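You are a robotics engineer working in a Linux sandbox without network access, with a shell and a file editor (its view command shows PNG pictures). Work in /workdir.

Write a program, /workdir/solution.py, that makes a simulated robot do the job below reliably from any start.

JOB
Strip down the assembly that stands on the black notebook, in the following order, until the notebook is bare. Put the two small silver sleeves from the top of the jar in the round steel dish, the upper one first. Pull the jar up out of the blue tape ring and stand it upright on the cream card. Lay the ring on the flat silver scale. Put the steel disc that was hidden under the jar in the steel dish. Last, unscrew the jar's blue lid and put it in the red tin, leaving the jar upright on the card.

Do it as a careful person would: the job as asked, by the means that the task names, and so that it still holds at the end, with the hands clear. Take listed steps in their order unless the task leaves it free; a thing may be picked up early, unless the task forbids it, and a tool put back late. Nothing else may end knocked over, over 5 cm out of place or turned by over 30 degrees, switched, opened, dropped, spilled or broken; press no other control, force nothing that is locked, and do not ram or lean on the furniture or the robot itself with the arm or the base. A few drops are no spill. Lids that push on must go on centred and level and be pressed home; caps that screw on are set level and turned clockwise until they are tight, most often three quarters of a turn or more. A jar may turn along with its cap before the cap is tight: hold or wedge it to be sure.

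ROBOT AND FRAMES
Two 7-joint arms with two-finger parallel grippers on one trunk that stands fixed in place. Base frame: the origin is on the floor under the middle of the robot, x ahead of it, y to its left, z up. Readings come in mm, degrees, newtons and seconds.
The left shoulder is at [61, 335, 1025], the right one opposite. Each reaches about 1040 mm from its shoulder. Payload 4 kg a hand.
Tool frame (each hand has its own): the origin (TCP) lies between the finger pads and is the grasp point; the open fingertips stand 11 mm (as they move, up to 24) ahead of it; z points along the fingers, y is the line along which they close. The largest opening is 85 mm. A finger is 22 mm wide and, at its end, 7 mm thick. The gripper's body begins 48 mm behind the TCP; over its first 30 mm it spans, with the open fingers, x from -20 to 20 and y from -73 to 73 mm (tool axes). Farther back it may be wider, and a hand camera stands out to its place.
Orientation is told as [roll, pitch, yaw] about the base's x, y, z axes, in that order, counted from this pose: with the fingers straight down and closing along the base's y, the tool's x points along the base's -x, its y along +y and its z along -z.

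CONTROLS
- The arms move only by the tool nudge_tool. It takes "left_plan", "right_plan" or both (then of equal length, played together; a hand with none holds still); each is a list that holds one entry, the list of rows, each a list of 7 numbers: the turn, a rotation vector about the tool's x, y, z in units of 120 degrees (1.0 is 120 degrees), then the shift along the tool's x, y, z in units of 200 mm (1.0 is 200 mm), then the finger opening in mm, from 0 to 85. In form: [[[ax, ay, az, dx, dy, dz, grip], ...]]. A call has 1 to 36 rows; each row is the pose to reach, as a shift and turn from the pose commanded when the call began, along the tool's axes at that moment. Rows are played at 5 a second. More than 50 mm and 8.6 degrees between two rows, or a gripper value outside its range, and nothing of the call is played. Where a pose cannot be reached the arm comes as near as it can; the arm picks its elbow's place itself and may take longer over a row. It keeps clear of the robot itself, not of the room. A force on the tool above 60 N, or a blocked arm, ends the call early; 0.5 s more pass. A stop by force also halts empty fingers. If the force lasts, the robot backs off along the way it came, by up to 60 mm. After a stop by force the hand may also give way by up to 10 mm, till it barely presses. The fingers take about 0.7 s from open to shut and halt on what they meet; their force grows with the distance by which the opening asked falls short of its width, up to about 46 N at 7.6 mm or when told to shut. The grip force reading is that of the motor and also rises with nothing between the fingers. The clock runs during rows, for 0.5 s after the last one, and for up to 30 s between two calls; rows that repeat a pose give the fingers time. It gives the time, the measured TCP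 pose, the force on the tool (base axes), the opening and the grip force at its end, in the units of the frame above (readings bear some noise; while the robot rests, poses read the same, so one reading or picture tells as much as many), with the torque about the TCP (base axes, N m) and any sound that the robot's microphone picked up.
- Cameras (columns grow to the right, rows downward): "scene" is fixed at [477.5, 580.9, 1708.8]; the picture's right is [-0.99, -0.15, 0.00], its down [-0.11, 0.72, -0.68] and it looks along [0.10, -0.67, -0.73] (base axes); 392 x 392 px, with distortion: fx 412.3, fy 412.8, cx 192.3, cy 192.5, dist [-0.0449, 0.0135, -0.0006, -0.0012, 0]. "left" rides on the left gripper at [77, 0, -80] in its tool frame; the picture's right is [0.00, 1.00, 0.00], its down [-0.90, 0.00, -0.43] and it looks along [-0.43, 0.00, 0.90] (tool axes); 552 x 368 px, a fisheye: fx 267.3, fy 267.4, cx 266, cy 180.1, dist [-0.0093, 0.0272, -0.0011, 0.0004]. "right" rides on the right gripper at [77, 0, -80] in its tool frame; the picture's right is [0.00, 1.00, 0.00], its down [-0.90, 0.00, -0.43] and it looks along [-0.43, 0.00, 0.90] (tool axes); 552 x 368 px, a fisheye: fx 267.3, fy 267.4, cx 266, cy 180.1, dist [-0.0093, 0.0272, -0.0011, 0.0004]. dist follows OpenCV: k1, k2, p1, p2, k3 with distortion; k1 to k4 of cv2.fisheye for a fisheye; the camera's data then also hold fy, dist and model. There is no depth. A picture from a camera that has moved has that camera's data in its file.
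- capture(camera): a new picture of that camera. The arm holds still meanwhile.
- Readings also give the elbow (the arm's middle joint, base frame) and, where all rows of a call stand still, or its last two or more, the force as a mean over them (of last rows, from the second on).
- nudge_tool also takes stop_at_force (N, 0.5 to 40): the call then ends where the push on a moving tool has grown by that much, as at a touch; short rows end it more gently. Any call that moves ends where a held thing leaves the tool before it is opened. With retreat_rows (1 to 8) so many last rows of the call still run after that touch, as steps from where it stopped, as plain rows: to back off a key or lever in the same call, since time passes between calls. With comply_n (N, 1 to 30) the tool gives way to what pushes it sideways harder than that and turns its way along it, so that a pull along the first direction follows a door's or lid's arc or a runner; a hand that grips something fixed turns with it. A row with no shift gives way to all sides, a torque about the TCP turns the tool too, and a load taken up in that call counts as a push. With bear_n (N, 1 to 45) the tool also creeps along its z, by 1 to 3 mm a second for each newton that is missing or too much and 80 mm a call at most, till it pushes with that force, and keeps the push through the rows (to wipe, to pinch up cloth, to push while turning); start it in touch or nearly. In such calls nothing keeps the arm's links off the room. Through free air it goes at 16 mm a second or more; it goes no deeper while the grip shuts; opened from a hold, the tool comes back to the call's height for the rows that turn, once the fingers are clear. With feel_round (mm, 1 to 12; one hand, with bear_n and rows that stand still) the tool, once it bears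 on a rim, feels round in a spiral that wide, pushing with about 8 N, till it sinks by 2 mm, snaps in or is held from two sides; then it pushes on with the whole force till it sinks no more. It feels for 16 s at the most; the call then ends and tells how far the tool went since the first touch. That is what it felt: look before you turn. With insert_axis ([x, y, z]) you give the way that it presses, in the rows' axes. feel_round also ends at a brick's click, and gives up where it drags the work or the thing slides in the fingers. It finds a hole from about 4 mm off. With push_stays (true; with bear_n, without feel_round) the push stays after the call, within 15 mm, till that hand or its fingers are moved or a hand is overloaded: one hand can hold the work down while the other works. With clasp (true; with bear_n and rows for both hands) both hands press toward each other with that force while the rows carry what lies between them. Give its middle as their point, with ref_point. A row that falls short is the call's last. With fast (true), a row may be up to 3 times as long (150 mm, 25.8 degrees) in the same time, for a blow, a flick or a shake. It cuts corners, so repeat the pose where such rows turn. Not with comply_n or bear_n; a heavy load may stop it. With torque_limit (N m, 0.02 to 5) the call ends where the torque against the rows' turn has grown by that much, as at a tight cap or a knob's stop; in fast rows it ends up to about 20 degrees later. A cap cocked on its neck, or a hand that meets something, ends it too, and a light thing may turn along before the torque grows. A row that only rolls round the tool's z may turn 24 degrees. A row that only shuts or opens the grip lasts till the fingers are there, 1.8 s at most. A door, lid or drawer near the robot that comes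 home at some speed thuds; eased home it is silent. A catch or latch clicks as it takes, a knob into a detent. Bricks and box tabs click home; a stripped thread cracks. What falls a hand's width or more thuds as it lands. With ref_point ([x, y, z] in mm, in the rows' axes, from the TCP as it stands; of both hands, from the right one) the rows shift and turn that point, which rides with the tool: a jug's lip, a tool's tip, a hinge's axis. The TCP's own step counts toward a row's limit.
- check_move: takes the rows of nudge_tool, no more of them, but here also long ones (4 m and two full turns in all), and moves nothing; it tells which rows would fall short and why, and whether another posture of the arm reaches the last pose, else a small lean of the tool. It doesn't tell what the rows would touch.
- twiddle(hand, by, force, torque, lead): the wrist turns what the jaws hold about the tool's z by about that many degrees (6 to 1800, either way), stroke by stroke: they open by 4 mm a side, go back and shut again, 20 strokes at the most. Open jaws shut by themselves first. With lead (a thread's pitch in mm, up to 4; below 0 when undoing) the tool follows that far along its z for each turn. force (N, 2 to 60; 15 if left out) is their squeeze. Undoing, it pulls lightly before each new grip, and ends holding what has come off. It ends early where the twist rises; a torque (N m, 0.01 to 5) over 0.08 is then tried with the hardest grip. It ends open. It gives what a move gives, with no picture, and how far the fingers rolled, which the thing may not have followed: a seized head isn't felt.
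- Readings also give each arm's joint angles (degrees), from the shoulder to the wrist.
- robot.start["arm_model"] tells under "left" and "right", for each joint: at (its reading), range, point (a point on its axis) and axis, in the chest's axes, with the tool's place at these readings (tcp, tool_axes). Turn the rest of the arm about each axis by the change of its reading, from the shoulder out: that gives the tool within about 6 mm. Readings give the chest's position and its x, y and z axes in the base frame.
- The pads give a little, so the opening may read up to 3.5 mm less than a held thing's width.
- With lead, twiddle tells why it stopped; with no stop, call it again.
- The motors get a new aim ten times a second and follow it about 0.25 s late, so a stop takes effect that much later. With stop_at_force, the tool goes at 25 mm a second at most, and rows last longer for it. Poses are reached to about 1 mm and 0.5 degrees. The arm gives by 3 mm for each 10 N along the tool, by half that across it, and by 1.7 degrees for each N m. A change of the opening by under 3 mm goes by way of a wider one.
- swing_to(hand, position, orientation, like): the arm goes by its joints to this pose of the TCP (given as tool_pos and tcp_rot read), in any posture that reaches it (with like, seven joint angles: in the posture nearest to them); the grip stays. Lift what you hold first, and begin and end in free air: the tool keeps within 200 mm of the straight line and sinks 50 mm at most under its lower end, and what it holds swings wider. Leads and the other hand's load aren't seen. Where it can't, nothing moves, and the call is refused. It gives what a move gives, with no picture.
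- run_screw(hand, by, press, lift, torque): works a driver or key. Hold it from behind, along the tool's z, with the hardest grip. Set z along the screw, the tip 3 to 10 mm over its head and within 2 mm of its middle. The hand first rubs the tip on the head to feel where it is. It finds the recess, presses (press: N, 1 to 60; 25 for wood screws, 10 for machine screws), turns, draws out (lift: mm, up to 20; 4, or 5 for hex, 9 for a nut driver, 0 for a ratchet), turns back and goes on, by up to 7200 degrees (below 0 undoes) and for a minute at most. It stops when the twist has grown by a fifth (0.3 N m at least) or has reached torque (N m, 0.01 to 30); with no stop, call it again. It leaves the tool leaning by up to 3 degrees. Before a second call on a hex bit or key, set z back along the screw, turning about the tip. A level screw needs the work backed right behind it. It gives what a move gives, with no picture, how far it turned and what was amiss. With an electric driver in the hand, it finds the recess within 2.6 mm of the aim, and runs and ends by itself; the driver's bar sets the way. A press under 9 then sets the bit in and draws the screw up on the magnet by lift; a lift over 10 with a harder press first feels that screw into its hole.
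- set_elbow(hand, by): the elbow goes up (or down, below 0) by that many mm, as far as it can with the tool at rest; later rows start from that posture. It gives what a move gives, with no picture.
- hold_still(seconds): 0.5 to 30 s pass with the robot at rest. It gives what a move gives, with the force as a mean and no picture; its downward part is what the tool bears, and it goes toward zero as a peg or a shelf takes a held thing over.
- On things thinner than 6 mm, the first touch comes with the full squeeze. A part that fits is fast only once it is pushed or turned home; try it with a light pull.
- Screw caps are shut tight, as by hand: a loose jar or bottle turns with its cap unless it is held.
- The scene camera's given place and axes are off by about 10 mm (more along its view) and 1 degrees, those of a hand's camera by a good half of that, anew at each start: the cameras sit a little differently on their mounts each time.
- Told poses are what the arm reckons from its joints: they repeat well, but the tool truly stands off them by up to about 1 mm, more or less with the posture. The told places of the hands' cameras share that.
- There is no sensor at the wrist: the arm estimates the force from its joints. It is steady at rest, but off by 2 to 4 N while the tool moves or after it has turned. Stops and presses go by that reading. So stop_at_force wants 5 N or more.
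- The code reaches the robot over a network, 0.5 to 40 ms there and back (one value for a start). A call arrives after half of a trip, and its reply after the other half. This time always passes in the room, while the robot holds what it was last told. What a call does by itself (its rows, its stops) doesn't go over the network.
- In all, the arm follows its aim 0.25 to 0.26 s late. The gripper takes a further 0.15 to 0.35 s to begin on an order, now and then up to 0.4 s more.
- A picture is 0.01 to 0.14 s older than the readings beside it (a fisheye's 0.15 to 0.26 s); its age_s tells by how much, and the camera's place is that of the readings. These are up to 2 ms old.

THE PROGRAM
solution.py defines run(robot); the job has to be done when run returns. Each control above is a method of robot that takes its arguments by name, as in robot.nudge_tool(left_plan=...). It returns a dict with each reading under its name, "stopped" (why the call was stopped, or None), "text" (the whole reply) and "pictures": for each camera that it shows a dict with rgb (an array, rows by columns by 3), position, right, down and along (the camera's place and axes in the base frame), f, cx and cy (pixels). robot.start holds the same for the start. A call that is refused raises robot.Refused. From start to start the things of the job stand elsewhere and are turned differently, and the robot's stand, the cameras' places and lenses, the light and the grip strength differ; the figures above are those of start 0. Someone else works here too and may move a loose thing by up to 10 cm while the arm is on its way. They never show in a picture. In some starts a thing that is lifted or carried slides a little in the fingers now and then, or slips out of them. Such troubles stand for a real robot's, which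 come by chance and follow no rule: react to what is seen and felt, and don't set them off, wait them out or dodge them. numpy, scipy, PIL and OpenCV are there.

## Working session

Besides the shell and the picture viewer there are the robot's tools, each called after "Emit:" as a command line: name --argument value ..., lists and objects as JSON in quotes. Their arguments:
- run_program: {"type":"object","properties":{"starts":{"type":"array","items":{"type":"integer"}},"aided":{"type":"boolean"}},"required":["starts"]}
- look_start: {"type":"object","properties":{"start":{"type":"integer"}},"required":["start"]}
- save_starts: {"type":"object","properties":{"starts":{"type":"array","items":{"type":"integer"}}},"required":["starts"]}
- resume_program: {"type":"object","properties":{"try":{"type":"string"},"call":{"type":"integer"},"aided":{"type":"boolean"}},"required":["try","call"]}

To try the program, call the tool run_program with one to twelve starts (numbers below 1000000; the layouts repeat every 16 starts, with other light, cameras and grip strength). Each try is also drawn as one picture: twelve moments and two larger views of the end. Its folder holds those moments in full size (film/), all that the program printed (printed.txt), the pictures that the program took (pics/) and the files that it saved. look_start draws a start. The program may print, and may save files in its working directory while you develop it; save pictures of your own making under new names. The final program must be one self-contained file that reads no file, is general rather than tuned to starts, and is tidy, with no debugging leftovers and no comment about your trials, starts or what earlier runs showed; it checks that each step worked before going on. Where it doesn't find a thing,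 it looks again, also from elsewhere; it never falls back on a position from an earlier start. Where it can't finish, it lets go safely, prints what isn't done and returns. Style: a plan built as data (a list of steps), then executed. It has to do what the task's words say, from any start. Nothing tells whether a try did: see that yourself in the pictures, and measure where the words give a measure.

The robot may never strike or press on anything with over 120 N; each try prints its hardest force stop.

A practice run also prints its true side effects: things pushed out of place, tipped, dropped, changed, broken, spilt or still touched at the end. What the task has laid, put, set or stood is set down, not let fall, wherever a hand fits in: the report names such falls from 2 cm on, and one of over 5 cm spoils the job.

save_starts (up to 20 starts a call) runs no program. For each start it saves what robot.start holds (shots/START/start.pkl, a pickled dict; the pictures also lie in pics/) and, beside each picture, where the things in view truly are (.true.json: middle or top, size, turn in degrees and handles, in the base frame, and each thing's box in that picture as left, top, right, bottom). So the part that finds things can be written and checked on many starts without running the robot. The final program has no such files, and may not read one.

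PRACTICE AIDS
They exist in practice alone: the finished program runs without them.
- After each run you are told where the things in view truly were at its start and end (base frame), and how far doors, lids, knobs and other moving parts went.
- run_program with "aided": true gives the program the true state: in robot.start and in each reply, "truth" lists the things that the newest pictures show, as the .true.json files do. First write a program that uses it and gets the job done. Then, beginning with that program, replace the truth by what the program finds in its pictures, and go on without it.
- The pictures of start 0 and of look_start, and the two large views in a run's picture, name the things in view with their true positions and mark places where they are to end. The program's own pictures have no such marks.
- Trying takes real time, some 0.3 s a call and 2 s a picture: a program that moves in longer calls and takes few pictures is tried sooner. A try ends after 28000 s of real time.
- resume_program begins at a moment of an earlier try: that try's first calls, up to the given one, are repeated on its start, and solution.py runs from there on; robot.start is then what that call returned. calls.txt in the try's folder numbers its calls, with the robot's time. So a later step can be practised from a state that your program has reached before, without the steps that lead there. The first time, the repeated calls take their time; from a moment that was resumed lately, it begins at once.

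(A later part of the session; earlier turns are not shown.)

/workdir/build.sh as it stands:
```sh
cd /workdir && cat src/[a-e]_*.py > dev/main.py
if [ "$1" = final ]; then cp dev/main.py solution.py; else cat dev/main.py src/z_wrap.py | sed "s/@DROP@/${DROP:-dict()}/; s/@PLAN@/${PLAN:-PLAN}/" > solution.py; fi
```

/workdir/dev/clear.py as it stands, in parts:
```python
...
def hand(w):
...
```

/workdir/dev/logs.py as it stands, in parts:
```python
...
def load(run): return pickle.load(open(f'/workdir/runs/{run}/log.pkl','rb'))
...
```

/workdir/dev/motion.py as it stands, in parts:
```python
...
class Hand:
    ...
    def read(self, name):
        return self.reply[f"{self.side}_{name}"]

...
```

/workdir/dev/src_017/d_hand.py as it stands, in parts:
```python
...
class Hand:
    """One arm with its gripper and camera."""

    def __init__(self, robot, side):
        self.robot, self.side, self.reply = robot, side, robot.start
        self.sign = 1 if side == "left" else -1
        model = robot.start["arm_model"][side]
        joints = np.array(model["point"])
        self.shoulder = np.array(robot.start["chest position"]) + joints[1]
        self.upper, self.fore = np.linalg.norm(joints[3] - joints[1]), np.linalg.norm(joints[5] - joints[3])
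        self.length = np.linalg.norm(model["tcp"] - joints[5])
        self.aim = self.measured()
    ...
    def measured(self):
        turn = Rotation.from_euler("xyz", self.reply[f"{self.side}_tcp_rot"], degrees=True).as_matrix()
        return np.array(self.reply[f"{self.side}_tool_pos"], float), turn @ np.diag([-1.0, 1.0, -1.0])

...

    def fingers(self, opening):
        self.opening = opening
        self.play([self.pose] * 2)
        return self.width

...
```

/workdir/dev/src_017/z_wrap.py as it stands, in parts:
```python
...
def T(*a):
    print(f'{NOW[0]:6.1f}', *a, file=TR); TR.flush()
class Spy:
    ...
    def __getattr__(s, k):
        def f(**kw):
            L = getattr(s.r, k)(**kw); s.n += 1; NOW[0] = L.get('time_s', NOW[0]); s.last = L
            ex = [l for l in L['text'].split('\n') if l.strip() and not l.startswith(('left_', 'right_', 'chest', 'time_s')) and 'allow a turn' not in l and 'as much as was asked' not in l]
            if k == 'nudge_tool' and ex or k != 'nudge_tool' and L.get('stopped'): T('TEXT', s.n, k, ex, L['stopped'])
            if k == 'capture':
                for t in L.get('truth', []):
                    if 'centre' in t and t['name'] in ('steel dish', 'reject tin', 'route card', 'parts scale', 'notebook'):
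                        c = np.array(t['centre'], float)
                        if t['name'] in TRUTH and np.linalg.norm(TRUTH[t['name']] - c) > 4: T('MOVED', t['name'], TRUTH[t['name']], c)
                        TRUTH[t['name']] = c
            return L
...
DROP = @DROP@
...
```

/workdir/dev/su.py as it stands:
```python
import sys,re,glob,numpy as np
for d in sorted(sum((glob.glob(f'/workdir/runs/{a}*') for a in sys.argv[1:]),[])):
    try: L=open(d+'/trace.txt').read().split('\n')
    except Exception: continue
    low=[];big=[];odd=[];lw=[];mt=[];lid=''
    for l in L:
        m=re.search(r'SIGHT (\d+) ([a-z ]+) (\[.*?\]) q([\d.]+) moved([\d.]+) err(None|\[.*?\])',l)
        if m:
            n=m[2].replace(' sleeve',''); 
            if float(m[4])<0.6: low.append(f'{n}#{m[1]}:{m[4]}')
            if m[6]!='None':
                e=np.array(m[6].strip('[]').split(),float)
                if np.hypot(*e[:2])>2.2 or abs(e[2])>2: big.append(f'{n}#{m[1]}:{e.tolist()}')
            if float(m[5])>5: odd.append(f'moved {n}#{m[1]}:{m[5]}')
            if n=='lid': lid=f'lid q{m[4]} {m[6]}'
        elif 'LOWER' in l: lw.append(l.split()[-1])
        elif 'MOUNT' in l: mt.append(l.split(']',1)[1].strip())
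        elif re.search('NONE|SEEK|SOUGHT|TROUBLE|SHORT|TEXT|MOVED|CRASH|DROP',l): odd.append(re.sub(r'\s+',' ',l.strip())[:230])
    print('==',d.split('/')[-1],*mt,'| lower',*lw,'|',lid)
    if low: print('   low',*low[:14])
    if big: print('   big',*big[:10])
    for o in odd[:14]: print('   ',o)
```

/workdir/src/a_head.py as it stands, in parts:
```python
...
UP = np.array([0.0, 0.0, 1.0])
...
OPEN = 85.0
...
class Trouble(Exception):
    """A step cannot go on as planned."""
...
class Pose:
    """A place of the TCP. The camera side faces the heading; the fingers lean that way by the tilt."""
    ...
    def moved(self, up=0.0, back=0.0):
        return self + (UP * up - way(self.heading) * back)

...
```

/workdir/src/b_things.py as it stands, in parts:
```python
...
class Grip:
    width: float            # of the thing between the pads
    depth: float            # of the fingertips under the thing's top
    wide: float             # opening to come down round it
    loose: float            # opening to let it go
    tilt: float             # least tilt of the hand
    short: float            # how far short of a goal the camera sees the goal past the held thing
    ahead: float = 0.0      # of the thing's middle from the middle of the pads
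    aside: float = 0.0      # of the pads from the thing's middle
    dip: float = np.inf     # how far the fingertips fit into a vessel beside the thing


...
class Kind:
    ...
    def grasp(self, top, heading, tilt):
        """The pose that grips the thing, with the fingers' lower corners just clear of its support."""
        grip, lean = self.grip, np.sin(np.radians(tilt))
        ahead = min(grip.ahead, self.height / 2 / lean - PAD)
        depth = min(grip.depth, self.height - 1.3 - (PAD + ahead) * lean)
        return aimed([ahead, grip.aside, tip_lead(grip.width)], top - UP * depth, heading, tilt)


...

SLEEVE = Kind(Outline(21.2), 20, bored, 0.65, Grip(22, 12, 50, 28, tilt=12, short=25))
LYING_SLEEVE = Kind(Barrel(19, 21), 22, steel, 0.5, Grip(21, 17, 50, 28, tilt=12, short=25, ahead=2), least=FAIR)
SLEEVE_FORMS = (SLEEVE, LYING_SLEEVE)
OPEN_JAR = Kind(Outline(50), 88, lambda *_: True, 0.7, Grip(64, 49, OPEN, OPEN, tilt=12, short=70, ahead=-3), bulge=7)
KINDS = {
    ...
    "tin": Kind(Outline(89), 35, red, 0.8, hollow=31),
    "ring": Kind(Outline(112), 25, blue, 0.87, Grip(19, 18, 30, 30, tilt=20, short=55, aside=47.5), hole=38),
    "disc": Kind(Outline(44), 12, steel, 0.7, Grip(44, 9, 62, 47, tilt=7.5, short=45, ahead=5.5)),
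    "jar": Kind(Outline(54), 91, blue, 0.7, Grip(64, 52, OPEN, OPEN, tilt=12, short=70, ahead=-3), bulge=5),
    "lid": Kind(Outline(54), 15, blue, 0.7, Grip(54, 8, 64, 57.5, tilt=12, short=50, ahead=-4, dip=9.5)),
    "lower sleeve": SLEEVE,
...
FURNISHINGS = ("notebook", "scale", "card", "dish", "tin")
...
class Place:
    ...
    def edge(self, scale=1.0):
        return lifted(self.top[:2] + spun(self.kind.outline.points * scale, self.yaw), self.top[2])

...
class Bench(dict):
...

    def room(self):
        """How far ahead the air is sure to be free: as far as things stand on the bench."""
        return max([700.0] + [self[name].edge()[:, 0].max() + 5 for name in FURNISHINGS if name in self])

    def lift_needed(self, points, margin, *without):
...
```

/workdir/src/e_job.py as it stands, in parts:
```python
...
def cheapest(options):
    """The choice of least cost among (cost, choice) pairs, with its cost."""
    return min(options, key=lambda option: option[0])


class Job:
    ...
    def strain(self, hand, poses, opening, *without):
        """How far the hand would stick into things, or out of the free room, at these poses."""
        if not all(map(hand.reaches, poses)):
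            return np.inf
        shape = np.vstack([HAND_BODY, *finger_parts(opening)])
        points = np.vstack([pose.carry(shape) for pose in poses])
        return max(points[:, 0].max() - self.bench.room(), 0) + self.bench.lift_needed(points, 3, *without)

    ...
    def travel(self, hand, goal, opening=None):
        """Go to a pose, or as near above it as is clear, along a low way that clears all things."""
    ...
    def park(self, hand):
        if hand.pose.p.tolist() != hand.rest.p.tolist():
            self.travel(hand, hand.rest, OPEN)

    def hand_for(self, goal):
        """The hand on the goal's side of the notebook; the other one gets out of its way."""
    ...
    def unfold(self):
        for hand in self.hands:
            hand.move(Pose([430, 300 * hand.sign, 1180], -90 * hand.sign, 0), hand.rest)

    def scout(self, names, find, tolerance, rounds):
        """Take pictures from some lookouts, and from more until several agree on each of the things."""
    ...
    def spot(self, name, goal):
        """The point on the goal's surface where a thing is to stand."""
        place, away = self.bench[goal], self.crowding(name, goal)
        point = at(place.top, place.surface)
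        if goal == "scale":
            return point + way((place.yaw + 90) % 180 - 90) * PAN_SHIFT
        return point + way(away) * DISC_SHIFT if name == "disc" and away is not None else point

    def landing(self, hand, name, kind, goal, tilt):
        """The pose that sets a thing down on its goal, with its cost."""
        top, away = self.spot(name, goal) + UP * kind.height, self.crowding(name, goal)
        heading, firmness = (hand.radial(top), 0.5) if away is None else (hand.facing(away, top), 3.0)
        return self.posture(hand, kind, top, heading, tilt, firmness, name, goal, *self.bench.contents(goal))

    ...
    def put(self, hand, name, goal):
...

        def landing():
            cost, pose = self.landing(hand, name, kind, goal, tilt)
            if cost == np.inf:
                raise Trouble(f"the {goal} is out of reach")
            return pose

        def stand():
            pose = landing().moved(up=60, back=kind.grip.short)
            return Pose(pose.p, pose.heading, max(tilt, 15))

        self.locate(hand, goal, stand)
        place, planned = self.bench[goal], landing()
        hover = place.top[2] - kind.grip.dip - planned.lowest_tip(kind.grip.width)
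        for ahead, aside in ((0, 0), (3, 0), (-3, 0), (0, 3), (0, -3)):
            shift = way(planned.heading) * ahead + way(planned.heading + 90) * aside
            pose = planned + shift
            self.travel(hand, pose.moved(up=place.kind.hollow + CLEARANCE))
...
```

```bash
cd /workdir && for d in runs/01[2-8]*; do echo $(basename $d) $(grep -h -m2 " #[12] " $d/trace.txt | grep -o "q\[.*\]" | tr -d ' '); done; ls shots | tr '\n' ' '; python3 - <<'E'
import pickle,glob
for f in sorted(glob.glob('/workdir/shots/*/start.pkl'),key=lambda s:int(s.split('/')[-2]))[:40]:
    s=pickle.load(open(f,'rb')); print(f.split('/')[-2], s['left_tool_pos'], s['left_tcp_rot'], s['left_joint angles'], s['right_tool_pos'],s['right_joint angles'])
for side in ('left','right'): print(s['arm_model'][side]['range'])
E
```

```text
012_start48 q[21,14,42,80,-19,64,23] q[30,16,56,80,-26,66,27]
013_start51 q[15,13,33,80,-16,63,20] q[15,13,34,80,-16,63,20]
013_start53 q[18,14,38,80,-18,63,21] q[17,14,36,80,-17,64,21]
013_start55 q[-38,16,-38,78,9,62,1] q[12,13,29,80,-15,63,19]
013_start56 q[15,13,33,80,-16,63,20] q[16,14,35,80,-17,64,21]
013_start59 q[-10,13,0,79,-5,62,12] q[15,13,34,80,-17,63,21]
013_start60 q[3,12,18,80,-11,62,16] q[16,14,35,80,-17,64,20]
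014_start51 q[14,13,32,80,-16,64,20] q[15,13,34,80,-17,63,20]
014_start65 q[16,14,36,80,-17,63,21] q[17,14,37,80,-18,64,21]
014_start66 q[2,12,16,80,-11,62,16] q[13,13,31,80,-15,63,19]
014_start68 q[15,13,33,80,-16,63,20] q[16,13,35,80,-17,63,21]
014_start70 q[14,13,32,80,-16,63,20] q[14,13,33,80,-16,63,20]
014_start73 q[15,13,33,80,-16,63,20] q[17,14,36,80,-17,63,21]
014_start74 q[-3,12,10,80,-8,62,14] q[17,13,36,80,-17,63,21]
014_start77 q[14,13,33,80,-16,63,20] q[15,13,34,80,-17,63,20]
015_start70 q[15,13,33,80,-16,63,20] q[15,13,33,80,-16,63,20]
015_start78 q[14,13,32,80,-16,63,20] q[16,14,34,80,-17,63,20]
015_start79 q[-20,13,-13,79,-1,61,8] q[15,14,34,80,-17,64,21]
015_start81 q[15,13,33,80,-16,63,20] q[16,14,35,80,-17,64,20]
016_start77 q[14,13,33,80,-16,63,20] q[15,14,34,80,-17,64,20]
016_start82 q[-2,12,11,80,-9,62,14] q[16,14,34,80,-17,64,20]
016_start83 q[16,14,34,80,-17,63,20] q[4,13,19,80,-12,62,17]
016_start85 q[-31,15,-29,78,5,62,4] q[18,14,38,80,-18,64,21]
017_start82
018_start100 q[42,27,85,81,-45,75,41] q[16,13,35,80,-17,63,20]
018_start103 q[129,-17,127,81,14,62,-1] q[19,14,39,80,-18,64,22]
018_start105 q[15,13,34,80,-16,63,20] q[16,13,35,80,-17,63,21]
018_start106 q[4,12,18,80,-11,62,16] q[16,13,34,80,-17,63,20]
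018_start77 q[14,13,33,80,-16,63,20] q[15,14,34,80,-17,64,20]
018_start83 q[16,14,34,80,-17,63,20] q[4,13,19,80,-12,62,17]
0 1 10 11 12 13 14 15 2 3 4 5 6 7 8 9 0 [343.2, 154.3, 1170.0] [0.0, 0.0, 0.0] [13.7, 3.6, -19.5, 80.3, 1.2, 96.3, 147.0] [345.3, -148.9, 1170.2] [33.6, 3.5, 1.6, 80.2, -0.2, 96.4, 148.0]
1 [398.7, 229.1, 1170.3] [0.1, 0.0, 0.0] [-8.9, 7.2, -29.9, 77.0, 3.7, 96.7, 159.6] [367.1, -80.8, 1169.7] [36.9, 11.6, -2.7, 70.7, 0.6, 97.8, 140.6]
2 [320.2, 197.4, 1200.0] [0.0, 0.0, 0.0] [31.5, -2.2, 4.5, 80.4, 0.2, 101.8, 153.0] [366.7, -83.6, 1211.3] [38.5, 12.5, -0.1, 61.8, 0.0, 105.7, 141.4]
3 [348.4, 141.8, 1203.4] [0.0, 0.0, 0.0] [25.0, 5.5, -9.1, 71.9, 0.9, 102.7, 146.1] [353.0, -130.7, 1169.7] [32.6, 5.9, -1.7, 77.6, 0.2, 96.6, 145.7]
4 [409.9, 208.4, 1170.0] [0.0, 0.0, -0.1] [-21.7, 13.8, -54.7, 73.9, 11.3, 97.9, 149.5] [357.0, -117.1, 1215.7] [31.6, 8.7, -4.9, 65.8, 0.8, 105.5, 143.9]
5 [378.7, 260.8, 1170.2] [0.0, 0.0, 0.0] [-2.5, 2.3, -15.3, 81.5, 0.6, 96.2, 167.3] [371.3, -62.9, 1170.0] [40.1, 13.6, -0.4, 68.0, 0.1, 98.4, 139.3]
6 [362.8, 99.8, 1169.6] [0.0, 0.0, 0.0] [30.7, 9.7, -8.1, 73.2, 1.4, 97.2, 141.5] [353.4, -129.4, 1170.1] [32.8, 5.9, -1.5, 77.5, 0.1, 96.6, 145.6]
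7 [382.2, 255.8, 1170.1] [0.0, 0.0, 0.0] [-38.6, 6.8, -58.6, 79.9, 5.8, 96.5, 160.9] [364.2, -94.8, 1169.8] [35.6, 10.0, -2.5, 72.6, 0.4, 97.4, 142.0]
8 [309.8, 213.8, 1216.0] [0.0, 0.0, 0.0] [76.2, -7.2, 43.4, 80.1, 5.1, 105.1, 148.3] [351.6, -135.2, 1169.8] [28.5, 5.4, -5.7, 78.1, 0.6, 96.5, 145.8]
9 [333.5, 174.8, 1214.0] [0.0, 0.0, 0.0] [29.3, 1.4, -0.1, 74.3, 0.0, 104.4, 150.6] [338.8, -163.9, 1206.2] [30.0, 2.5, -0.6, 74.5, 0.0, 103.0, 149.3]
10 [375.5, 265.4, 1170.1] [0.0, 0.0, 0.0] [1.1, 1.6, -10.6, 82.2, 0.3, 96.2, 168.3] [364.7, -90.7, 1170.1] [35.2, 10.5, -3.5, 72.0, 0.6, 97.5, 141.4]
11 [374.9, 266.2, 1169.9] [0.0, 0.0, 0.0] [-4.9, 1.7, -16.6, 82.2, 0.4, 96.2, 168.3] [355.5, -122.6, 1169.9] [32.1, 6.8, -3.2, 76.5, 0.4, 96.7, 144.7]
12 [393.0, 239.0, 1169.9] [0.0, 0.0, 0.0] [-5.5, 5.5, -23.4, 78.5, 2.2, 96.5, 162.5] [352.7, -131.6, 1169.7] [33.0, 5.7, -1.1, 77.8, 0.1, 96.6, 145.9]
13 [343.3, 154.4, 1210.2] [0.0, -0.1, 0.0] [26.3, 3.9, -6.0, 72.3, 0.5, 103.7, 147.9] [357.4, -116.6, 1170.4] [32.8, 7.5, -3.2, 75.7, 0.4, 96.8, 144.1]
14 [401.8, 223.6, 1170.0] [0.0, 0.0, 0.0] [-4.5, 7.6, -25.7, 76.4, 3.3, 96.7, 159.4] [357.4, -117.4, 1169.7] [34.5, 7.4, -1.0, 75.8, 0.1, 96.8, 144.5]
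15 [387.6, 247.9, 1170.0] [-0.1, -0.1, 0.0] [128.7, -29.7, 73.2, 81.8, 29.4, 105.2, 130.6] [351.1, -135.9, 1169.7] [32.1, 5.2, -1.7, 78.3, 0.2, 96.5, 146.3]
[[-175.0, 175.0], [-126.0, 126.0], [-175.0, 175.0], [2.0, 145.0], [-175.0, 175.0], [-117.0, 117.0], [-175.0, 175.0]]
[[-175.0, 175.0], [-126.0, 126.0], [-175.0, 175.0], [2.0, 145.0], [-175.0, 175.0], [-117.0, 117.0], [-175.0, 175.0]]grep: runs/017_start82/trace.txt: No such file or directory
```

Emit:
save_starts --starts '[103]'

```text
shots/103: start.pkl, pics/000_scene.true.json, pics/000_right.true.json, pics/000_left.true.json
```

```bash
cd /workdir && cat > dev/ed.py <<'E'
B='/workdir/src/b_things.py'; J='/workdir/src/e_job.py'; A='/workdir/src/a_head.py'; V='/workdir/src/c_view.py'; H='/workdir/src/d_hand.py'; Z='/workdir/src/z_wrap.py'
def sub(f,a,b,n=1):
    s=open(f).read(); assert s.count(a)==n,(f,a,s.count(a)); open(f,'w').write(s.replace(a,b))
E
python3 - <<'E'
import sys; sys.path.insert(0,'dev')
from ed import *
sub(H,'''    """One arm with its gripper and camera."""
''','''    """One arm with its gripper and camera."""
    EASY_JOINTS = [15, 13, 33, 80, -16, 63, 20]     # a posture at rest that is far from all joints' ends
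''')
sub(H,'''    def fingers(self, opening):''','''    def settle(self):
        """At rest, swing the arm into the easy posture if it is far from it."""
        position, orientation, joints = (self.reply[f"{self.side}_{key}"] for key in ("tool_pos", "tcp_rot", "joint angles"))
        if np.abs(np.subtract(joints, self.EASY_JOINTS)).max() > 35:
            self.reply = self.robot.swing_to(hand=self.side, position=list(position), orientation=list(orientation),
                                             like=self.EASY_JOINTS)
            self.aim = self.measured()

    def fingers(self, opening):''')
sub(J,'''            self.travel(hand, hand.rest, OPEN)
''','''            self.travel(hand, hand.rest, OPEN)
            hand.settle()
''')
sub(J,'''-90 * hand.sign, 0), hand.rest)
''','''-90 * hand.sign, 0), hand.rest)
            hand.settle()
''')
sub(B,'''    short: float            # how far short of a goal the camera sees the goal past the held thing
''','''    peek: tuple             # how far above and short of a goal the camera sees the goal past the held thing
''')
s=open(B).read()
for a,b in (('short=25','peek=(60, 25)'),('short=70','peek=(22, 70)'),('short=55','peek=(60, 55)'),('short=45','peek=(60, 45)'),('short=50','peek=(60, 50)')): s=s.replace(a,b)
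open(B,'w').write(s)
sub(B,'''    def room(self):
        """How far ahead the air is sure to be free: as far as things stand on the bench."""
        return max([700.0] + [self[name].edge()[:, 0].max() + 5 for name in FURNISHINGS if name in self])
''','''    def span(self):
        """Between which x the bench is sure to be there and free: as far as things stand on it."""
        known = np.concatenate([[600.0, 700.0]] + [self[name].edge()[:, 0] for name in FURNISHINGS if name in self])
        return known.min(), known.max() + 5
''')
sub(J,'self.bench.room()','self.bench.span()[1]')
sub(J,'''        def landing():
            cost, pose = self.landing(hand, name, kind, goal, tilt)
            if cost == np.inf:
                raise Trouble(f"the {goal} is out of reach")
            return pose

        def stand():
            pose = landing().moved(up=60, back=kind.grip.short)
            return Pose(pose.p, pose.heading, max(tilt, 15))

''','''        def landing():
            cost, pose = self.landing(hand, name, kind, goal, tilt)
            if cost == np.inf:
                raise Trouble(f"the {goal} is out of reach")
            return pose

        def stand():
            """From where the goal shows past the load, with the load kept well over the bench."""
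            top, heading, options = self.spot(name, goal) + UP * kind.height, landing().heading, []
            for turn in range(-120, 121, 15):
                pose = kind.grasp(top, heading + turn, max(tilt, 15)).moved(*kind.grip.peek)
                overhang = max(self.bench.span()[0] + 25 - pose.p[0], 0)
                options.append((abs(turn) + 3 * overhang + 2 * self.strain(hand, [pose], kind.grip.width), pose))
            return cheapest(options)[1]

''')
sub(Z,"            if k == 'capture':","            if k == 'swing_to': T('SWING', kw['hand'], L[kw['hand'] + '_tool_pos'], L[kw['hand'] + '_joint angles'])\n            if k == 'capture':")
sub('/workdir/dev/su.py',"CRASH|DROP","CRASH|DROP|SWING")
E
sh build.sh && cat dev/rv.py | head -40
```

```text
import sys,os,time,glob,pickle; sys.path.insert(0,'/workdir/dev')
from main import *
from logs import load,sheet
TN = {'jar': 'sample jar', 'dish': 'steel dish', 'tin': 'reject tin', 'card': 'route card', 'ring': 'masking tape', 'disc': 'steel disc',
      'lid': 'jar lid', 'scale': 'parts scale', 'notebook': 'notebook', 'upper sleeve': 'aluminium spacer', 'lower sleeve': 'aluminium spacer'}
def view(e,mount=None): return View(e['pic'],e['mount'] if mount is None else mount,e['hidden'])
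def cands(v,kind,near,span):
    for top,yaw,score in v.search(kind.outline,near,span):
        top,yaw,sw=v.refine(kind.outline,top,yaw); fit=v.rate(kind.outline,top,yaw,sw); p=Place(kind,top,yaw)
        c=[v.tint(p.edge(s)) for s in(kind.inset,.1,1.2)]
        print('   ',top.round(1),f'yaw{yaw:.0f} s{score:.2f} f{fit:.2f} q{(score+2*fit)/3:.2f} sw{sw:.1f}',c[0].round(2),c[1].mean().round(2),c[2].mean().round(2),kind.looks(*c))
def crop(v,c,r,n=300,mask=True):
    g=np.stack(np.meshgrid(np.linspace(r,-r,n),np.linspace(r,-r,n),indexing='ij'),-1)+c[:2]
    im,seen=v.sample(lifted(g,c[2])); im=im.clip(0,255)
    if mask: im[~seen]=im[~seen]*0.6+[0,60,0]
    return im.astype(np.uint8)
```

```bash
cd /workdir && python3 - <<'E'
import sys; sys.path.insert(0,'dev')
from ed import *
sub(J,"            for turn in range(-120, 121, 15):\n                pose = kind.grasp(top, heading + turn, max","            for turn in sorted(range(-120, 121, 15), key=abs):\n                pose = kind.grasp(top, heading + turn, max")
E
sh build.sh
```

```text
(no output)
```

Emit:
run_program --starts '[103,109,111,100,104,105,107,108,110,112]' --aided true

```text
start 103: the program ran to its end; ended at 405 s after 243 calls; force stops 0; side effects: none; picture: runs/020_start103/film.png
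truly, at the start (base frame, mm): aluminium spacer middle [651.0, 150.0, 1046.0], turned -90.0 degrees; steel dish middle [696.0, 390.0, 918.0], turned -137.0 degrees; aluminium spacer middle [651.0, 150.0, 1026.0], turned -90.0 degrees; sample jar middle [651.0, 150.0, 969.0], turned -90.0 degrees; route card middle [612.0, -7.0, 900.0], turned -58.0 degrees; masking tape middle [651.0, 150.0, 925.0], turned -90.0 degrees; parts scale pan top [669.0, -210.0, 918.0], turned -90.0 degrees; steel disc middle [651.0, 150.0, 919.0], turned -90.0 degrees; reject tin middle [823.0, 49.0, 918.0], turned -90.0 degrees; jar lid middle [651.0, 150.0, 1009.0], turned -90.0 degrees; parts scale tare button middle [565.0, -265.0, 919.0], slid to -0.0 (shut 0.0, open 2.0); notebook middle [651.0, 150.0, 906.0], turned -90.0 degrees; parts scale middle [651.0, -210.0, 909.0], turned -90.0 degrees
truly, at the end (base frame, mm): aluminium spacer middle [672.0, 375.0, 914.0], turned -68.0 degrees; steel dish middle [694.0, 390.0, 918.0], turned -137.0 degrees; aluminium spacer middle [670.0, 400.0, 914.0], turned -35.0 degrees; sample jar middle [611.0, -9.0, 944.0], turned -102.0 degrees; route card middle [612.0, -7.0, 900.0], turned -58.0 degrees; masking tape middle [665.0, -209.0, 930.0], turned -121.0 degrees; parts scale pan top [669.0, -210.0, 918.0], turned -90.0 degrees; steel disc middle [706.0, 391.0, 910.0], turned -71.0 degrees; reject tin middle [822.0, 48.0, 918.0], turned -90.0 degrees; parts scale middle [651.0, -210.0, 909.0], turned -90.0 degrees; notebook middle [651.0, 150.0, 906.0], turned -90.0 degrees; orange switch cable middle [963.0, -454.0, 1069.0]; vee block middle [771.0, 650.0, 914.0], turned -90.0 degrees; start button middle [845.0, -662.0, 962.0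], slid to -0.0 (shut 0.0, open 4.0); sample stand middle [881.0, 650.0, 912.0], turned -90.0 degrees; focus button middle [845.0, -720.0, 962.0], slid to -0.0 (shut 0.0, open 4.0)
truly, parts that move: parts scale tare button slides from 0 (shut) to 2 (open) mm: -0 at the start, -0 to -0 on the way, -0 at the end; start button slides from 0 (shut) to 4 (open) mm: -0 at the start, -0 to -0 on the way, -0 at the end; focus button slides from 0 (shut) to 4 (open) mm: -0 at the start, -0 to -0 on the way, -0 at the end
The job is done.

start 109: the program ran to its end; ended at 400 s after 236 calls; force stops 0; side effects: none; picture: runs/020_start109/film.png
truly, at the start (base frame, mm): aluminium spacer middle [657.0, 50.0, 1046.0], turned -90.0 degrees; steel dish middle [712.0, 191.0, 918.0], turned -92.0 degrees; aluminium spacer middle [657.0, 50.0, 1026.0], turned -90.0 degrees; sample jar middle [657.0, 50.0, 969.0], turned -90.0 degrees; route card middle [492.0, -90.0, 900.0], turned 2.0 degrees; masking tape middle [657.0, 50.0, 925.0], turned -90.0 degrees; parts scale pan top [675.0, -310.0, 918.0], turned -90.0 degrees; steel disc middle [657.0, 50.0, 919.0], turned -90.0 degrees; reject tin middle [685.0, -154.0, 918.0], turned -1.0 degrees; jar lid middle [657.0, 50.0, 1009.0], turned -90.0 degrees; parts scale tare button middle [571.0, -365.0, 919.0], slid to -0.0 (shut 0.0, open 2.0); parts scale middle [657.0, -310.0, 909.0], turned -90.0 degrees; notebook middle [657.0, 50.0, 906.0], turned -90.0 degrees
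truly, at the end (base frame, mm): aluminium spacer middle [684.0, 192.0, 914.0], turned -82.0 degrees; steel dish middle [710.0, 190.0, 918.0], turned -93.0 degrees; aluminium spacer middle [694.0, 170.0, 914.0], turned -75.0 degrees; sample jar middle [494.0, -91.0, 944.0], turned -94.0 degrees; route card middle [493.0, -90.0, 900.0], turned 2.0 degrees; masking tape middle [672.0, -309.0, 930.0], turned -123.0 degrees; parts scale pan top [675.0, -310.0, 918.0], turned -90.0 degrees; steel disc middle [721.0, 194.0, 910.0], turned -42.0 degrees; reject tin middle [685.0, -153.0, 918.0], turned -3.0 degrees; parts scale tare button middle [571.0, -365.0, 919.0], slid to -0.0 (shut 0.0, open 2.0); parts scale middle [657.0, -310.0, 909.0], turned -90.0 degrees; orange switch cable middle [863.0, -554.0, 1069.0]; vee block middle [777.0, 550.0, 914.0], turned -90.0 degrees; jar lid middle [685.0, -153.0, 911.0], turned -128.0 degrees; aluminium tag middle [762.0, 650.0, 901.0], turned -93.0 degrees; aluminium tag middle [817.0, 650.0, 901.0], turned -89.0 degrees
truly, parts that move: parts scale tare button slides from 0 (shut) to 2 (open) mm: -0 at the start, -0 to -0 on the way, -0 at the end
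The job is done.

start 111: the program ran to its end; ended at 402 s after 237 calls; force stops 0; side effects: none; picture: runs/020_start111/film.png
truly, at the start (base frame, mm): aluminium spacer middle [606.0, 100.0, 1046.0], turned -90.0 degrees; steel dish middle [622.0, 272.0, 918.0], turned 137.0 degrees; aluminium spacer middle [606.0, 100.0, 1026.0], turned -90.0 degrees; sample jar middle [606.0, 100.0, 969.0], turned -90.0 degrees; route card middle [584.0, -66.0, 900.0], turned 81.0 degrees; masking tape middle [606.0, 100.0, 925.0], turned -90.0 degrees; parts scale pan top [624.0, -260.0, 918.0], turned -90.0 degrees; steel disc middle [606.0, 100.0, 919.0], turned -90.0 degrees; reject tin middle [802.0, 33.0, 918.0], turned -130.0 degrees; jar lid middle [606.0, 100.0, 1009.0], turned -90.0 degrees; parts scale tare button middle [520.0, -315.0, 919.0], slid to -0.0 (shut 0.0, open 2.0); notebook middle [606.0, 100.0, 906.0], turned -90.0 degrees; parts scale middle [606.0, -260.0, 909.0], turned -90.0 degrees
truly, at the end (base frame, mm): aluminium spacer middle [596.0, 263.0, 914.0], turned -81.0 degrees; steel dish middle [620.0, 272.0, 918.0], turned 137.0 degrees; aluminium spacer middle [599.0, 287.0, 914.0], turned -42.0 degrees; sample jar middle [581.0, -64.0, 944.0], turned -93.0 degrees; route card middle [584.0, -66.0, 900.0], turned 81.0 degrees; masking tape middle [620.0, -259.0, 930.0], turned -124.0 degrees; parts scale pan top [624.0, -260.0, 918.0], turned -90.0 degrees; steel disc middle [632.0, 271.0, 910.0], turned -74.0 degrees; reject tin middle [802.0, 33.0, 918.0], turned -130.0 degrees; parts scale tare button middle [520.0, -315.0, 919.0], slid to -0.0 (shut 0.0, open 2.0); parts scale middle [606.0, -260.0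, 909.0], turned -90.0 degrees; vee block middle [726.0, 600.0, 914.0], turned -90.0 degrees; orange switch cable middle [913.0, -504.0, 1069.0]; notebook middle [606.0, 100.0, 906.0], turned -90.0 degrees; sample stand middle [836.0, 600.0, 912.0], turned -90.0 degrees; start button middle [795.0, -712.0, 962.0], slid to -0.0 (shut 0.0, open 4.0)
truly, parts that move: parts scale tare button slides from 0 (shut) to 2 (open) mm: -0 at the start, -0 to -0 on the way, -0 at the end; start button slides from 0 (shut) to 4 (open) mm: -0 at the start, -0 to -0 on the way, -0 at the end
The job is done.

start 100: the program ran to its end; ended at 403 s after 240 calls; force stops 0; side effects: none; picture: runs/020_start100/film.png
truly, at the start (base frame, mm): aluminium spacer middle [569.0, 100.0, 1046.0], turned -90.0 degrees; steel dish middle [637.0, 402.0, 918.0], turned 4.0 degrees; aluminium spacer middle [569.0, 100.0, 1026.0], turned -90.0 degrees; sample jar middle [569.0, 100.0, 969.0], turned -90.0 degrees; route card middle [525.0, -60.0, 900.0], turned -16.0 degrees; masking tape middle [569.0, 100.0, 925.0], turned -90.0 degrees; parts scale pan top [587.0, -260.0, 918.0], turned -90.0 degrees; steel disc middle [569.0, 100.0, 919.0], turned -90.0 degrees; reject tin middle [726.0, -90.0, 918.0], turned -97.0 degrees; jar lid middle [569.0, 100.0, 1009.0], turned -90.0 degrees; parts scale tare button middle [483.0, -315.0, 919.0], slid to -0.0 (shut 0.0, open 2.0); parts scale middle [569.0, -260.0, 909.0], turned -90.0 degrees; notebook middle [569.0, 100.0, 906.0], turned -90.0 degrees
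truly, at the end (base frame, mm): aluminium spacer middle [615.0, 387.0, 914.0], turned -67.0 degrees; steel dish middle [636.0, 402.0, 918.0], turned 4.0 degrees; aluminium spacer middle [612.0, 411.0, 914.0], turned -31.0 degrees; sample jar middle [527.0, -60.0, 944.0], turned -103.0 degrees; route card middle [525.0, -60.0, 900.0], turned -16.0 degrees; masking tape middle [583.0, -258.0, 930.0], turned -126.0 degrees; parts scale pan top [587.0, -260.0, 918.0], turned -90.0 degrees; steel disc middle [649.0, 403.0, 910.0], turned -54.0 degrees; reject tin middle [724.0, -90.0, 918.0], turned -97.0 degrees; parts scale tare button middle [483.0, -315.0, 919.0], slid to -0.0 (shut 0.0, open 2.0); parts scale middle [569.0, -260.0, 909.0], turned -90.0 degrees; orange switch cable middle [863.0, -504.0, 1069.0]; vee block middle [689.0, 600.0, 914.0], turned -90.0 degrees; sample stand middle [799.0, 600.0, 912.0], turned -90.0 degrees; notebook middle [569.0, 100.0, 906.0], turned -90.0 degrees; start button middle [745.0, -712.0, 962.0], slid to -0.0 (shut 0.0, open 4.0)
truly, parts that move: parts scale tare button slides from 0 (shut) to 2 (open) mm: -0 at the start, -0 to -0 on the way, -0 at the end; start button slides from 0 (shut) to 4 (open) mm: -0 at the start, -0 to -0 on the way, -0 at the end; laser switch turns from 0 (shut) to 90 (open) degrees: 90 at the start, 90 to 90 on the way, 90 at the end
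The job is done.

start 104: the program ran to its end; ended at 431 s after 254 calls; force stops 0; side effects: none; picture: runs/020_start104/film.png
truly, at the start (base frame, mm): aluminium spacer middle [604.0, 100.0, 1046.0], turned -90.0 degrees; steel dish middle [781.0, 427.0, 918.0], turned 28.0 degrees; aluminium spacer middle [604.0, 100.0, 1026.0], turned -90.0 degrees; sample jar middle [604.0, 100.0, 969.0], turned -90.0 degrees; route card middle [564.0, -68.0, 900.0], turned 34.0 degrees; masking tape middle [604.0, 100.0, 925.0], turned -90.0 degrees; parts scale pan top [622.0, -260.0, 918.0], turned -90.0 degrees; steel disc middle [604.0, 100.0, 919.0], turned -90.0 degrees; reject tin middle [731.0, -48.0, 918.0], turned -164.0 degrees; jar lid middle [604.0, 100.0, 1009.0], turned -90.0 degrees; parts scale tare button middle [518.0, -315.0, 919.0], slid to -0.0 (shut 0.0, open 2.0); notebook middle [604.0, 100.0, 906.0], turned -90.0 degrees; parts scale middle [604.0, -260.0, 909.0], turned -90.0 degrees
truly, at the end (base frame, mm): aluminium spacer middle [760.0, 406.0, 914.0], turned -55.0 degrees; steel dish middle [778.0, 425.0, 918.0], turned 29.0 degrees; aluminium spacer middle [752.0, 430.0, 914.0], turned -20.0 degrees; sample jar middle [565.0, -64.0, 944.0], turned -94.0 degrees; route card middle [564.0, -68.0, 900.0], turned 34.0 degrees; masking tape middle [617.0, -258.0, 930.0], turned -127.0 degrees; parts scale pan top [622.0, -260.0, 918.0], turned -90.0 degrees; steel disc middle [788.0, 429.0, 910.0], turned -44.0 degrees; reject tin middle [731.0, -48.0, 918.0], turned -164.0 degrees; parts scale tare button middle [518.0, -315.0, 919.0], slid to -0.0 (shut 0.0, open 2.0); parts scale middle [604.0, -260.0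, 909.0], turned -90.0 degrees; vee block middle [724.0, 600.0, 914.0], turned -90.0 degrees; orange switch cable middle [913.0, -504.0, 1069.0]; notebook middle [604.0, 100.0, 906.0], turned -90.0 degrees; sample stand middle [834.0, 600.0, 912.0], turned -90.0 degrees; aluminium tag middle [709.0, 700.0, 901.0], turned -93.0 degrees
truly, parts that move: parts scale tare button slides from 0 (shut) to 2 (open) mm: -0 at the start, -0 to -0 on the way, -0 at the end; start button slides from 0 (shut) to 4 (open) mm: -0 at the start, -0 to -0 on the way, -0 at the end
While trying to stand the jar on the card: cannot find the jar
The job is done.

start 105: the program ran to its end; ended at 412 s after 246 calls; force stops 0; side effects: none; picture: runs/020_start105/film.png
truly, at the start (base frame, mm): aluminium spacer middle [709.0, 50.0, 1046.0], turned -90.0 degrees; steel dish middle [588.0, 226.0, 918.0], turned 43.0 degrees; aluminium spacer middle [709.0, 50.0, 1026.0], turned -90.0 degrees; sample jar middle [709.0, 50.0, 969.0], turned -90.0 degrees; route card middle [546.0, -167.0, 900.0], turned -88.0 degrees; masking tape middle [709.0, 50.0, 925.0], turned -90.0 degrees; parts scale pan top [727.0, -310.0, 918.0], turned -90.0 degrees; steel disc middle [709.0, 50.0, 919.0], turned -90.0 degrees; reject tin middle [726.0, -136.0, 918.0], turned 54.0 degrees; jar lid middle [709.0, 50.0, 1009.0], turned -90.0 degrees
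truly, at the end (base frame, mm): aluminium spacer middle [559.0, 218.0, 914.0], turned -63.0 degrees; steel dish middle [584.0, 226.0, 918.0], turned 43.0 degrees; aluminium spacer middle [564.0, 242.0, 914.0], turned -49.0 degrees; sample jar middle [546.0, -167.0, 944.0], turned -102.0 degrees; route card middle [546.0, -167.0, 900.0], turned -88.0 degrees; masking tape middle [723.0, -309.0, 930.0], turned -123.0 degrees; parts scale pan top [727.0, -310.0, 918.0], turned -90.0 degrees; steel disc middle [596.0, 224.0, 910.0], turned -81.0 degrees; reject tin middle [726.0, -136.0, 918.0], turned 54.0 degrees; parts scale tare button middle [623.0, -365.0, 919.0], slid to -0.0 (shut 0.0, open 2.0); parts scale middle [709.0, -310.0, 909.0], turned -90.0 degrees; orange switch cable middle [913.0, -554.0, 1069.0]; vee block middle [829.0, 550.0, 914.0], turned -90.0 degrees; jar lid middle [726.0, -136.0, 911.0], turned -135.0 degrees; aluminium tag middle [814.0, 650.0, 901.0], turned -93.0 degrees; notebook middle [709.0, 49.0, 906.0], turned -90.0 degrees
truly, parts that move: parts scale tare button slides from 0 (shut) to 2 (open) mm: -0 at the start, -0 to -0 on the way, -0 at the end
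While trying to put the disc in the dish: the left hand closed to 0 mm, not 44 mm
The job is done.

start 107: the program ran to its end; ended at 412 s after 240 calls; force stops 0; side effects: none; picture: runs/020_start107/film.png
truly, at the start (base frame, mm): aluminium spacer middle [672.0, 150.0, 1046.0], turned -90.0 degrees; steel dish middle [851.0, 203.0, 918.0], turned -113.0 degrees; aluminium spacer middle [672.0, 150.0, 1026.0], turned -90.0 degrees; sample jar middle [672.0, 150.0, 969.0], turned -90.0 degrees; route card middle [608.0, -16.0, 900.0], turned -165.0 degrees; masking tape middle [672.0, 150.0, 925.0], turned -90.0 degrees; parts scale pan top [690.0, -210.0, 918.0], turned -90.0 degrees; steel disc middle [672.0, 150.0, 919.0], turned -90.0 degrees; reject tin middle [842.0, 42.0, 918.0], turned 12.0 degrees; parts scale tare button middle [586.0, -265.0, 919.0], slid to -0.0 (shut 0.0, open 2.0); jar lid middle [672.0, 150.0, 1009.0], turned -90.0 degrees; parts scale middle [672.0, -210.0, 909.0], turned -90.0 degrees
truly, at the end (base frame, mm): aluminium spacer middle [831.0, 222.0, 914.0], turned -82.0 degrees; steel dish middle [849.0, 204.0, 918.0], turned -114.0 degrees; aluminium spacer middle [823.0, 198.0, 914.0], turned -116.0 degrees; sample jar middle [608.0, -17.0, 944.0], turned -99.0 degrees; route card middle [608.0, -16.0, 900.0], turned -165.0 degrees; masking tape middle [685.0, -208.0, 930.0], turned -121.0 degrees; parts scale pan top [690.0, -210.0, 918.0], turned -90.0 degrees; steel disc middle [860.0, 200.0, 910.0], turned -90.0 degrees; reject tin middle [841.0, 41.0, 918.0], turned 11.0 degrees; parts scale tare button middle [586.0, -265.0, 919.0], slid to -0.0 (shut 0.0, open 2.0); parts scale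 middle [672.0, -210.0, 909.0], turned -90.0 degrees; notebook middle [672.0, 150.0, 906.0], turned -90.0 degrees; orange switch cable middle [963.0, -454.0, 1069.0]; vee block middle [792.0, 650.0, 914.0], turned -90.0 degrees; start button middle [845.0, -662.0, 962.0], slid to -0.0 (shut 0.0, open 4.0); focus button middle [845.0, -720.0, 962.0], slid to -0.0 (shut 0.0, open 4.0)
truly, parts that move: parts scale tare button slides from 0 (shut) to 2 (open) mm: -0 at the start, -0 to -0 on the way, -0 at the end; start button slides from 0 (shut) to 4 (open) mm: -0 at the start, -0 to -0 on the way, -0 at the end; focus button slides from 0 (shut) to 4 (open) mm: -0 at the start, -0 to -0 on the way, -0 at the end
The job is done.

start 108: the program ran to its end; ended at 446 s after 261 calls; force stops 0; side effects: none; picture: runs/020_start108/film.png
truly, at the start (base frame, mm): aluminium spacer middle [611.0, 100.0, 1046.0], turned -90.0 degrees; steel dish middle [614.0, 406.0, 918.0], turned -73.0 degrees; aluminium spacer middle [611.0, 100.0, 1026.0], turned -90.0 degrees; sample jar middle [611.0, 100.0, 969.0], turned -90.0 degrees; route card middle [764.0, -55.0, 900.0], turned 172.0 degrees; masking tape middle [611.0, 100.0, 925.0], turned -90.0 degrees; parts scale pan top [629.0, -260.0, 918.0], turned -90.0 degrees; steel disc middle [611.0, 100.0, 919.0], turned -90.0 degrees; reject tin middle [799.0, -222.0, 918.0], turned 79.0 degrees; jar lid middle [611.0, 100.0, 1009.0], turned -90.0 degrees; parts scale tare button middle [525.0, -315.0, 919.0], slid to -0.0 (shut 0.0, open 2.0); parts scale middle [611.0, -260.0, 909.0], turned -90.0 degrees; notebook middle [611.0, 100.0, 906.0], turned -90.0 degrees
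truly, at the end (base frame, mm): aluminium spacer middle [590.0, 391.0, 914.0], turned -66.0 degrees; steel dish middle [611.0, 406.0, 918.0], turned -73.0 degrees; aluminium spacer middle [586.0, 415.0, 914.0], turned -27.0 degrees; sample jar middle [762.0, -53.0, 944.0], turned -105.0 degrees; route card middle [764.0, -55.0, 900.0], turned 172.0 degrees; masking tape middle [626.0, -258.0, 930.0], turned -123.0 degrees; parts scale pan top [629.0, -260.0, 918.0], turned -90.0 degrees; steel disc middle [623.0, 408.0, 910.0], turned -61.0 degrees; reject tin middle [799.0, -221.0, 918.0], turned 78.0 degrees; parts scale tare button middle [525.0, -315.0, 919.0], slid to -0.0 (shut 0.0, open 2.0); parts scale middle [611.0, -260.0, 909.0], turned -90.0 degrees; vee block middle [731.0, 600.0, 914.0], turned -90.0 degrees; orange switch cable middle [913.0, -504.0, 1069.0]; jar lid middle [800.0, -220.0, 911.0], turned -167.0 degrees; notebook middle [611.0, 100.0, 906.0], turned -90.0 degrees; sample stand middle [841.0, 600.0, 912.0], turned -90.0 degrees
truly, parts that move: parts scale tare button slides from 0 (shut) to 2 (open) mm: -0 at the start, -0 to -0 on the way, -0 at the end; start button slides from 0 (shut) to 4 (open) mm: -0 at the start, -0 to -0 on the way, -0 at the end
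The job is done.

start 110: the program ran to its end; ended at 398 s after 236 calls; force stops 0; side effects: none; picture: runs/020_start110/film.png
truly, at the start (base frame, mm): aluminium spacer middle [609.0, 100.0, 1046.0], turned -90.0 degrees; steel dish middle [567.0, 351.0, 918.0], turned 40.0 degrees; aluminium spacer middle [609.0, 100.0, 1026.0], turned -90.0 degrees; sample jar middle [609.0, 100.0, 969.0], turned -90.0 degrees; route card middle [538.0, -70.0, 900.0], turned -101.0 degrees; masking tape middle [609.0, 100.0, 925.0], turned -90.0 degrees; parts scale pan top [627.0, -260.0, 918.0], turned -90.0 degrees; steel disc middle [609.0, 100.0, 919.0], turned -90.0 degrees; reject tin middle [801.0, -267.0, 918.0], turned 116.0 degrees; jar lid middle [609.0, 100.0, 1009.0], turned -90.0 degrees; parts scale tare button middle [523.0, -315.0, 919.0], slid to -0.0 (shut 0.0, open 2.0); parts scale middle [609.0, -260.0, 909.0], turned -90.0 degrees; notebook middle [609.0, 100.0, 906.0], turned -90.0 degrees
truly, at the end (base frame, mm): aluminium spacer middle [542.0, 338.0, 914.0], turned -71.0 degrees; steel dish middle [565.0, 350.0, 918.0], turned 41.0 degrees; aluminium spacer middle [542.0, 361.0, 914.0], turned -23.0 degrees; sample jar middle [539.0, -72.0, 944.0], turned -97.0 degrees; route card middle [538.0, -70.0, 900.0], turned -100.0 degrees; masking tape middle [624.0, -258.0, 930.0], turned -124.0 degrees; parts scale pan top [627.0, -260.0, 918.0], turned -90.0 degrees; steel disc middle [576.0, 351.0, 910.0], turned -60.0 degrees; reject tin middle [800.0, -267.0, 918.0], turned 116.0 degrees; parts scale tare button middle [523.0, -315.0, 919.0], slid to -0.0 (shut 0.0, open 2.0); parts scale middle [609.0,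 -260.0, 909.0], turned -90.0 degrees; jar lid middle [797.0, -267.0, 911.0], turned -149.0 degrees; vee block middle [729.0, 600.0, 914.0], turned -90.0 degrees; orange switch cable middle [913.0, -504.0, 1069.0]; notebook middle [609.0, 100.0, 906.0], turned -90.0 degrees; sample stand middle [839.0, 600.0, 912.0], turned -90.0 degrees
truly, parts that move: parts scale tare button slides from 0 (shut) to 2 (open) mm: -0 at the start, -0 to -0 on the way, -0 at the end; start button slides from 0 (shut) to 4 (open) mm: -0 at the start, -0 to -0 on the way, -0 at the end
The job is done.

start 112: the program ran to its end; ended at 419 s after 249 calls; force stops 0; side effects: none; picture: runs/020_start112/film.png
truly, at the start (base frame, mm): aluminium spacer middle [670.0, -6.0, 1046.0], turned -90.0 degrees; steel dish middle [661.0, 210.0, 918.0], turned 131.0 degrees; aluminium spacer middle [670.0, -6.0, 1026.0], turned -90.0 degrees; sample jar middle [670.0, -6.0, 969.0], turned -90.0 degrees; route card middle [526.0, -213.0, 900.0], turned 92.0 degrees; masking tape middle [670.0, -6.0, 925.0], turned -90.0 degrees; parts scale pan top [688.0, -366.0, 918.0], turned -90.0 degrees; steel disc middle [670.0, -6.0, 919.0], turned -90.0 degrees; reject tin middle [668.0, -197.0, 918.0], turned 101.0 degrees; parts scale tare button middle [584.0, -421.0, 919.0], slid to -0.0 (shut 0.0, open 2.0); jar lid middle [670.0, -6.0, 1009.0], turned -90.0 degrees; parts scale middle [670.0, -366.0, 909.0], turned -90.0 degrees; notebook middle [670.0, -6.0, 906.0], turned -90.0 degrees
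truly, at the end (base frame, mm): aluminium spacer middle [635.0, 203.0, 914.0], turned -66.0 degrees; steel dish middle [660.0, 211.0, 918.0], turned 131.0 degrees; aluminium spacer middle [640.0, 227.0, 914.0], turned -48.0 degrees; sample jar middle [525.0, -214.0, 944.0], turned -99.0 degrees; route card middle [526.0, -213.0, 900.0], turned 92.0 degrees; masking tape middle [685.0, -363.0, 930.0], turned -127.0 degrees; parts scale pan top [688.0, -366.0, 918.0], turned -90.0 degrees; steel disc middle [670.0, 208.0, 910.0], turned -72.0 degrees; reject tin middle [667.0, -197.0, 918.0], turned 101.0 degrees; parts scale tare button middle [584.0, -421.0, 919.0], slid to -0.0 (shut 0.0, open 2.0); parts scale middle [670.0, -366.0, 909.0], turned -90.0 degrees; vee block middle [790.0, 494.0, 914.0], turned -90.0 degrees; jar lid middle [667.0, -197.0, 911.0], turned -133.0 degrees; orange switch cable middle [913.0, -554.0, 1069.0]; aluminium tag middle [775.0, 594.0, 901.0], turned -93.0 degrees; aluminium tag middle [830.0, 594.0, 901.0], turned -89.0 degrees
truly, parts that move: parts scale tare button slides from 0 (shut) to 2 (open) mm: -0 at the start, -0 to -0 on the way, -0 at the end
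While trying to put the disc in the dish: the left hand closed to 0 mm, not 44 mm
The job is done.
```

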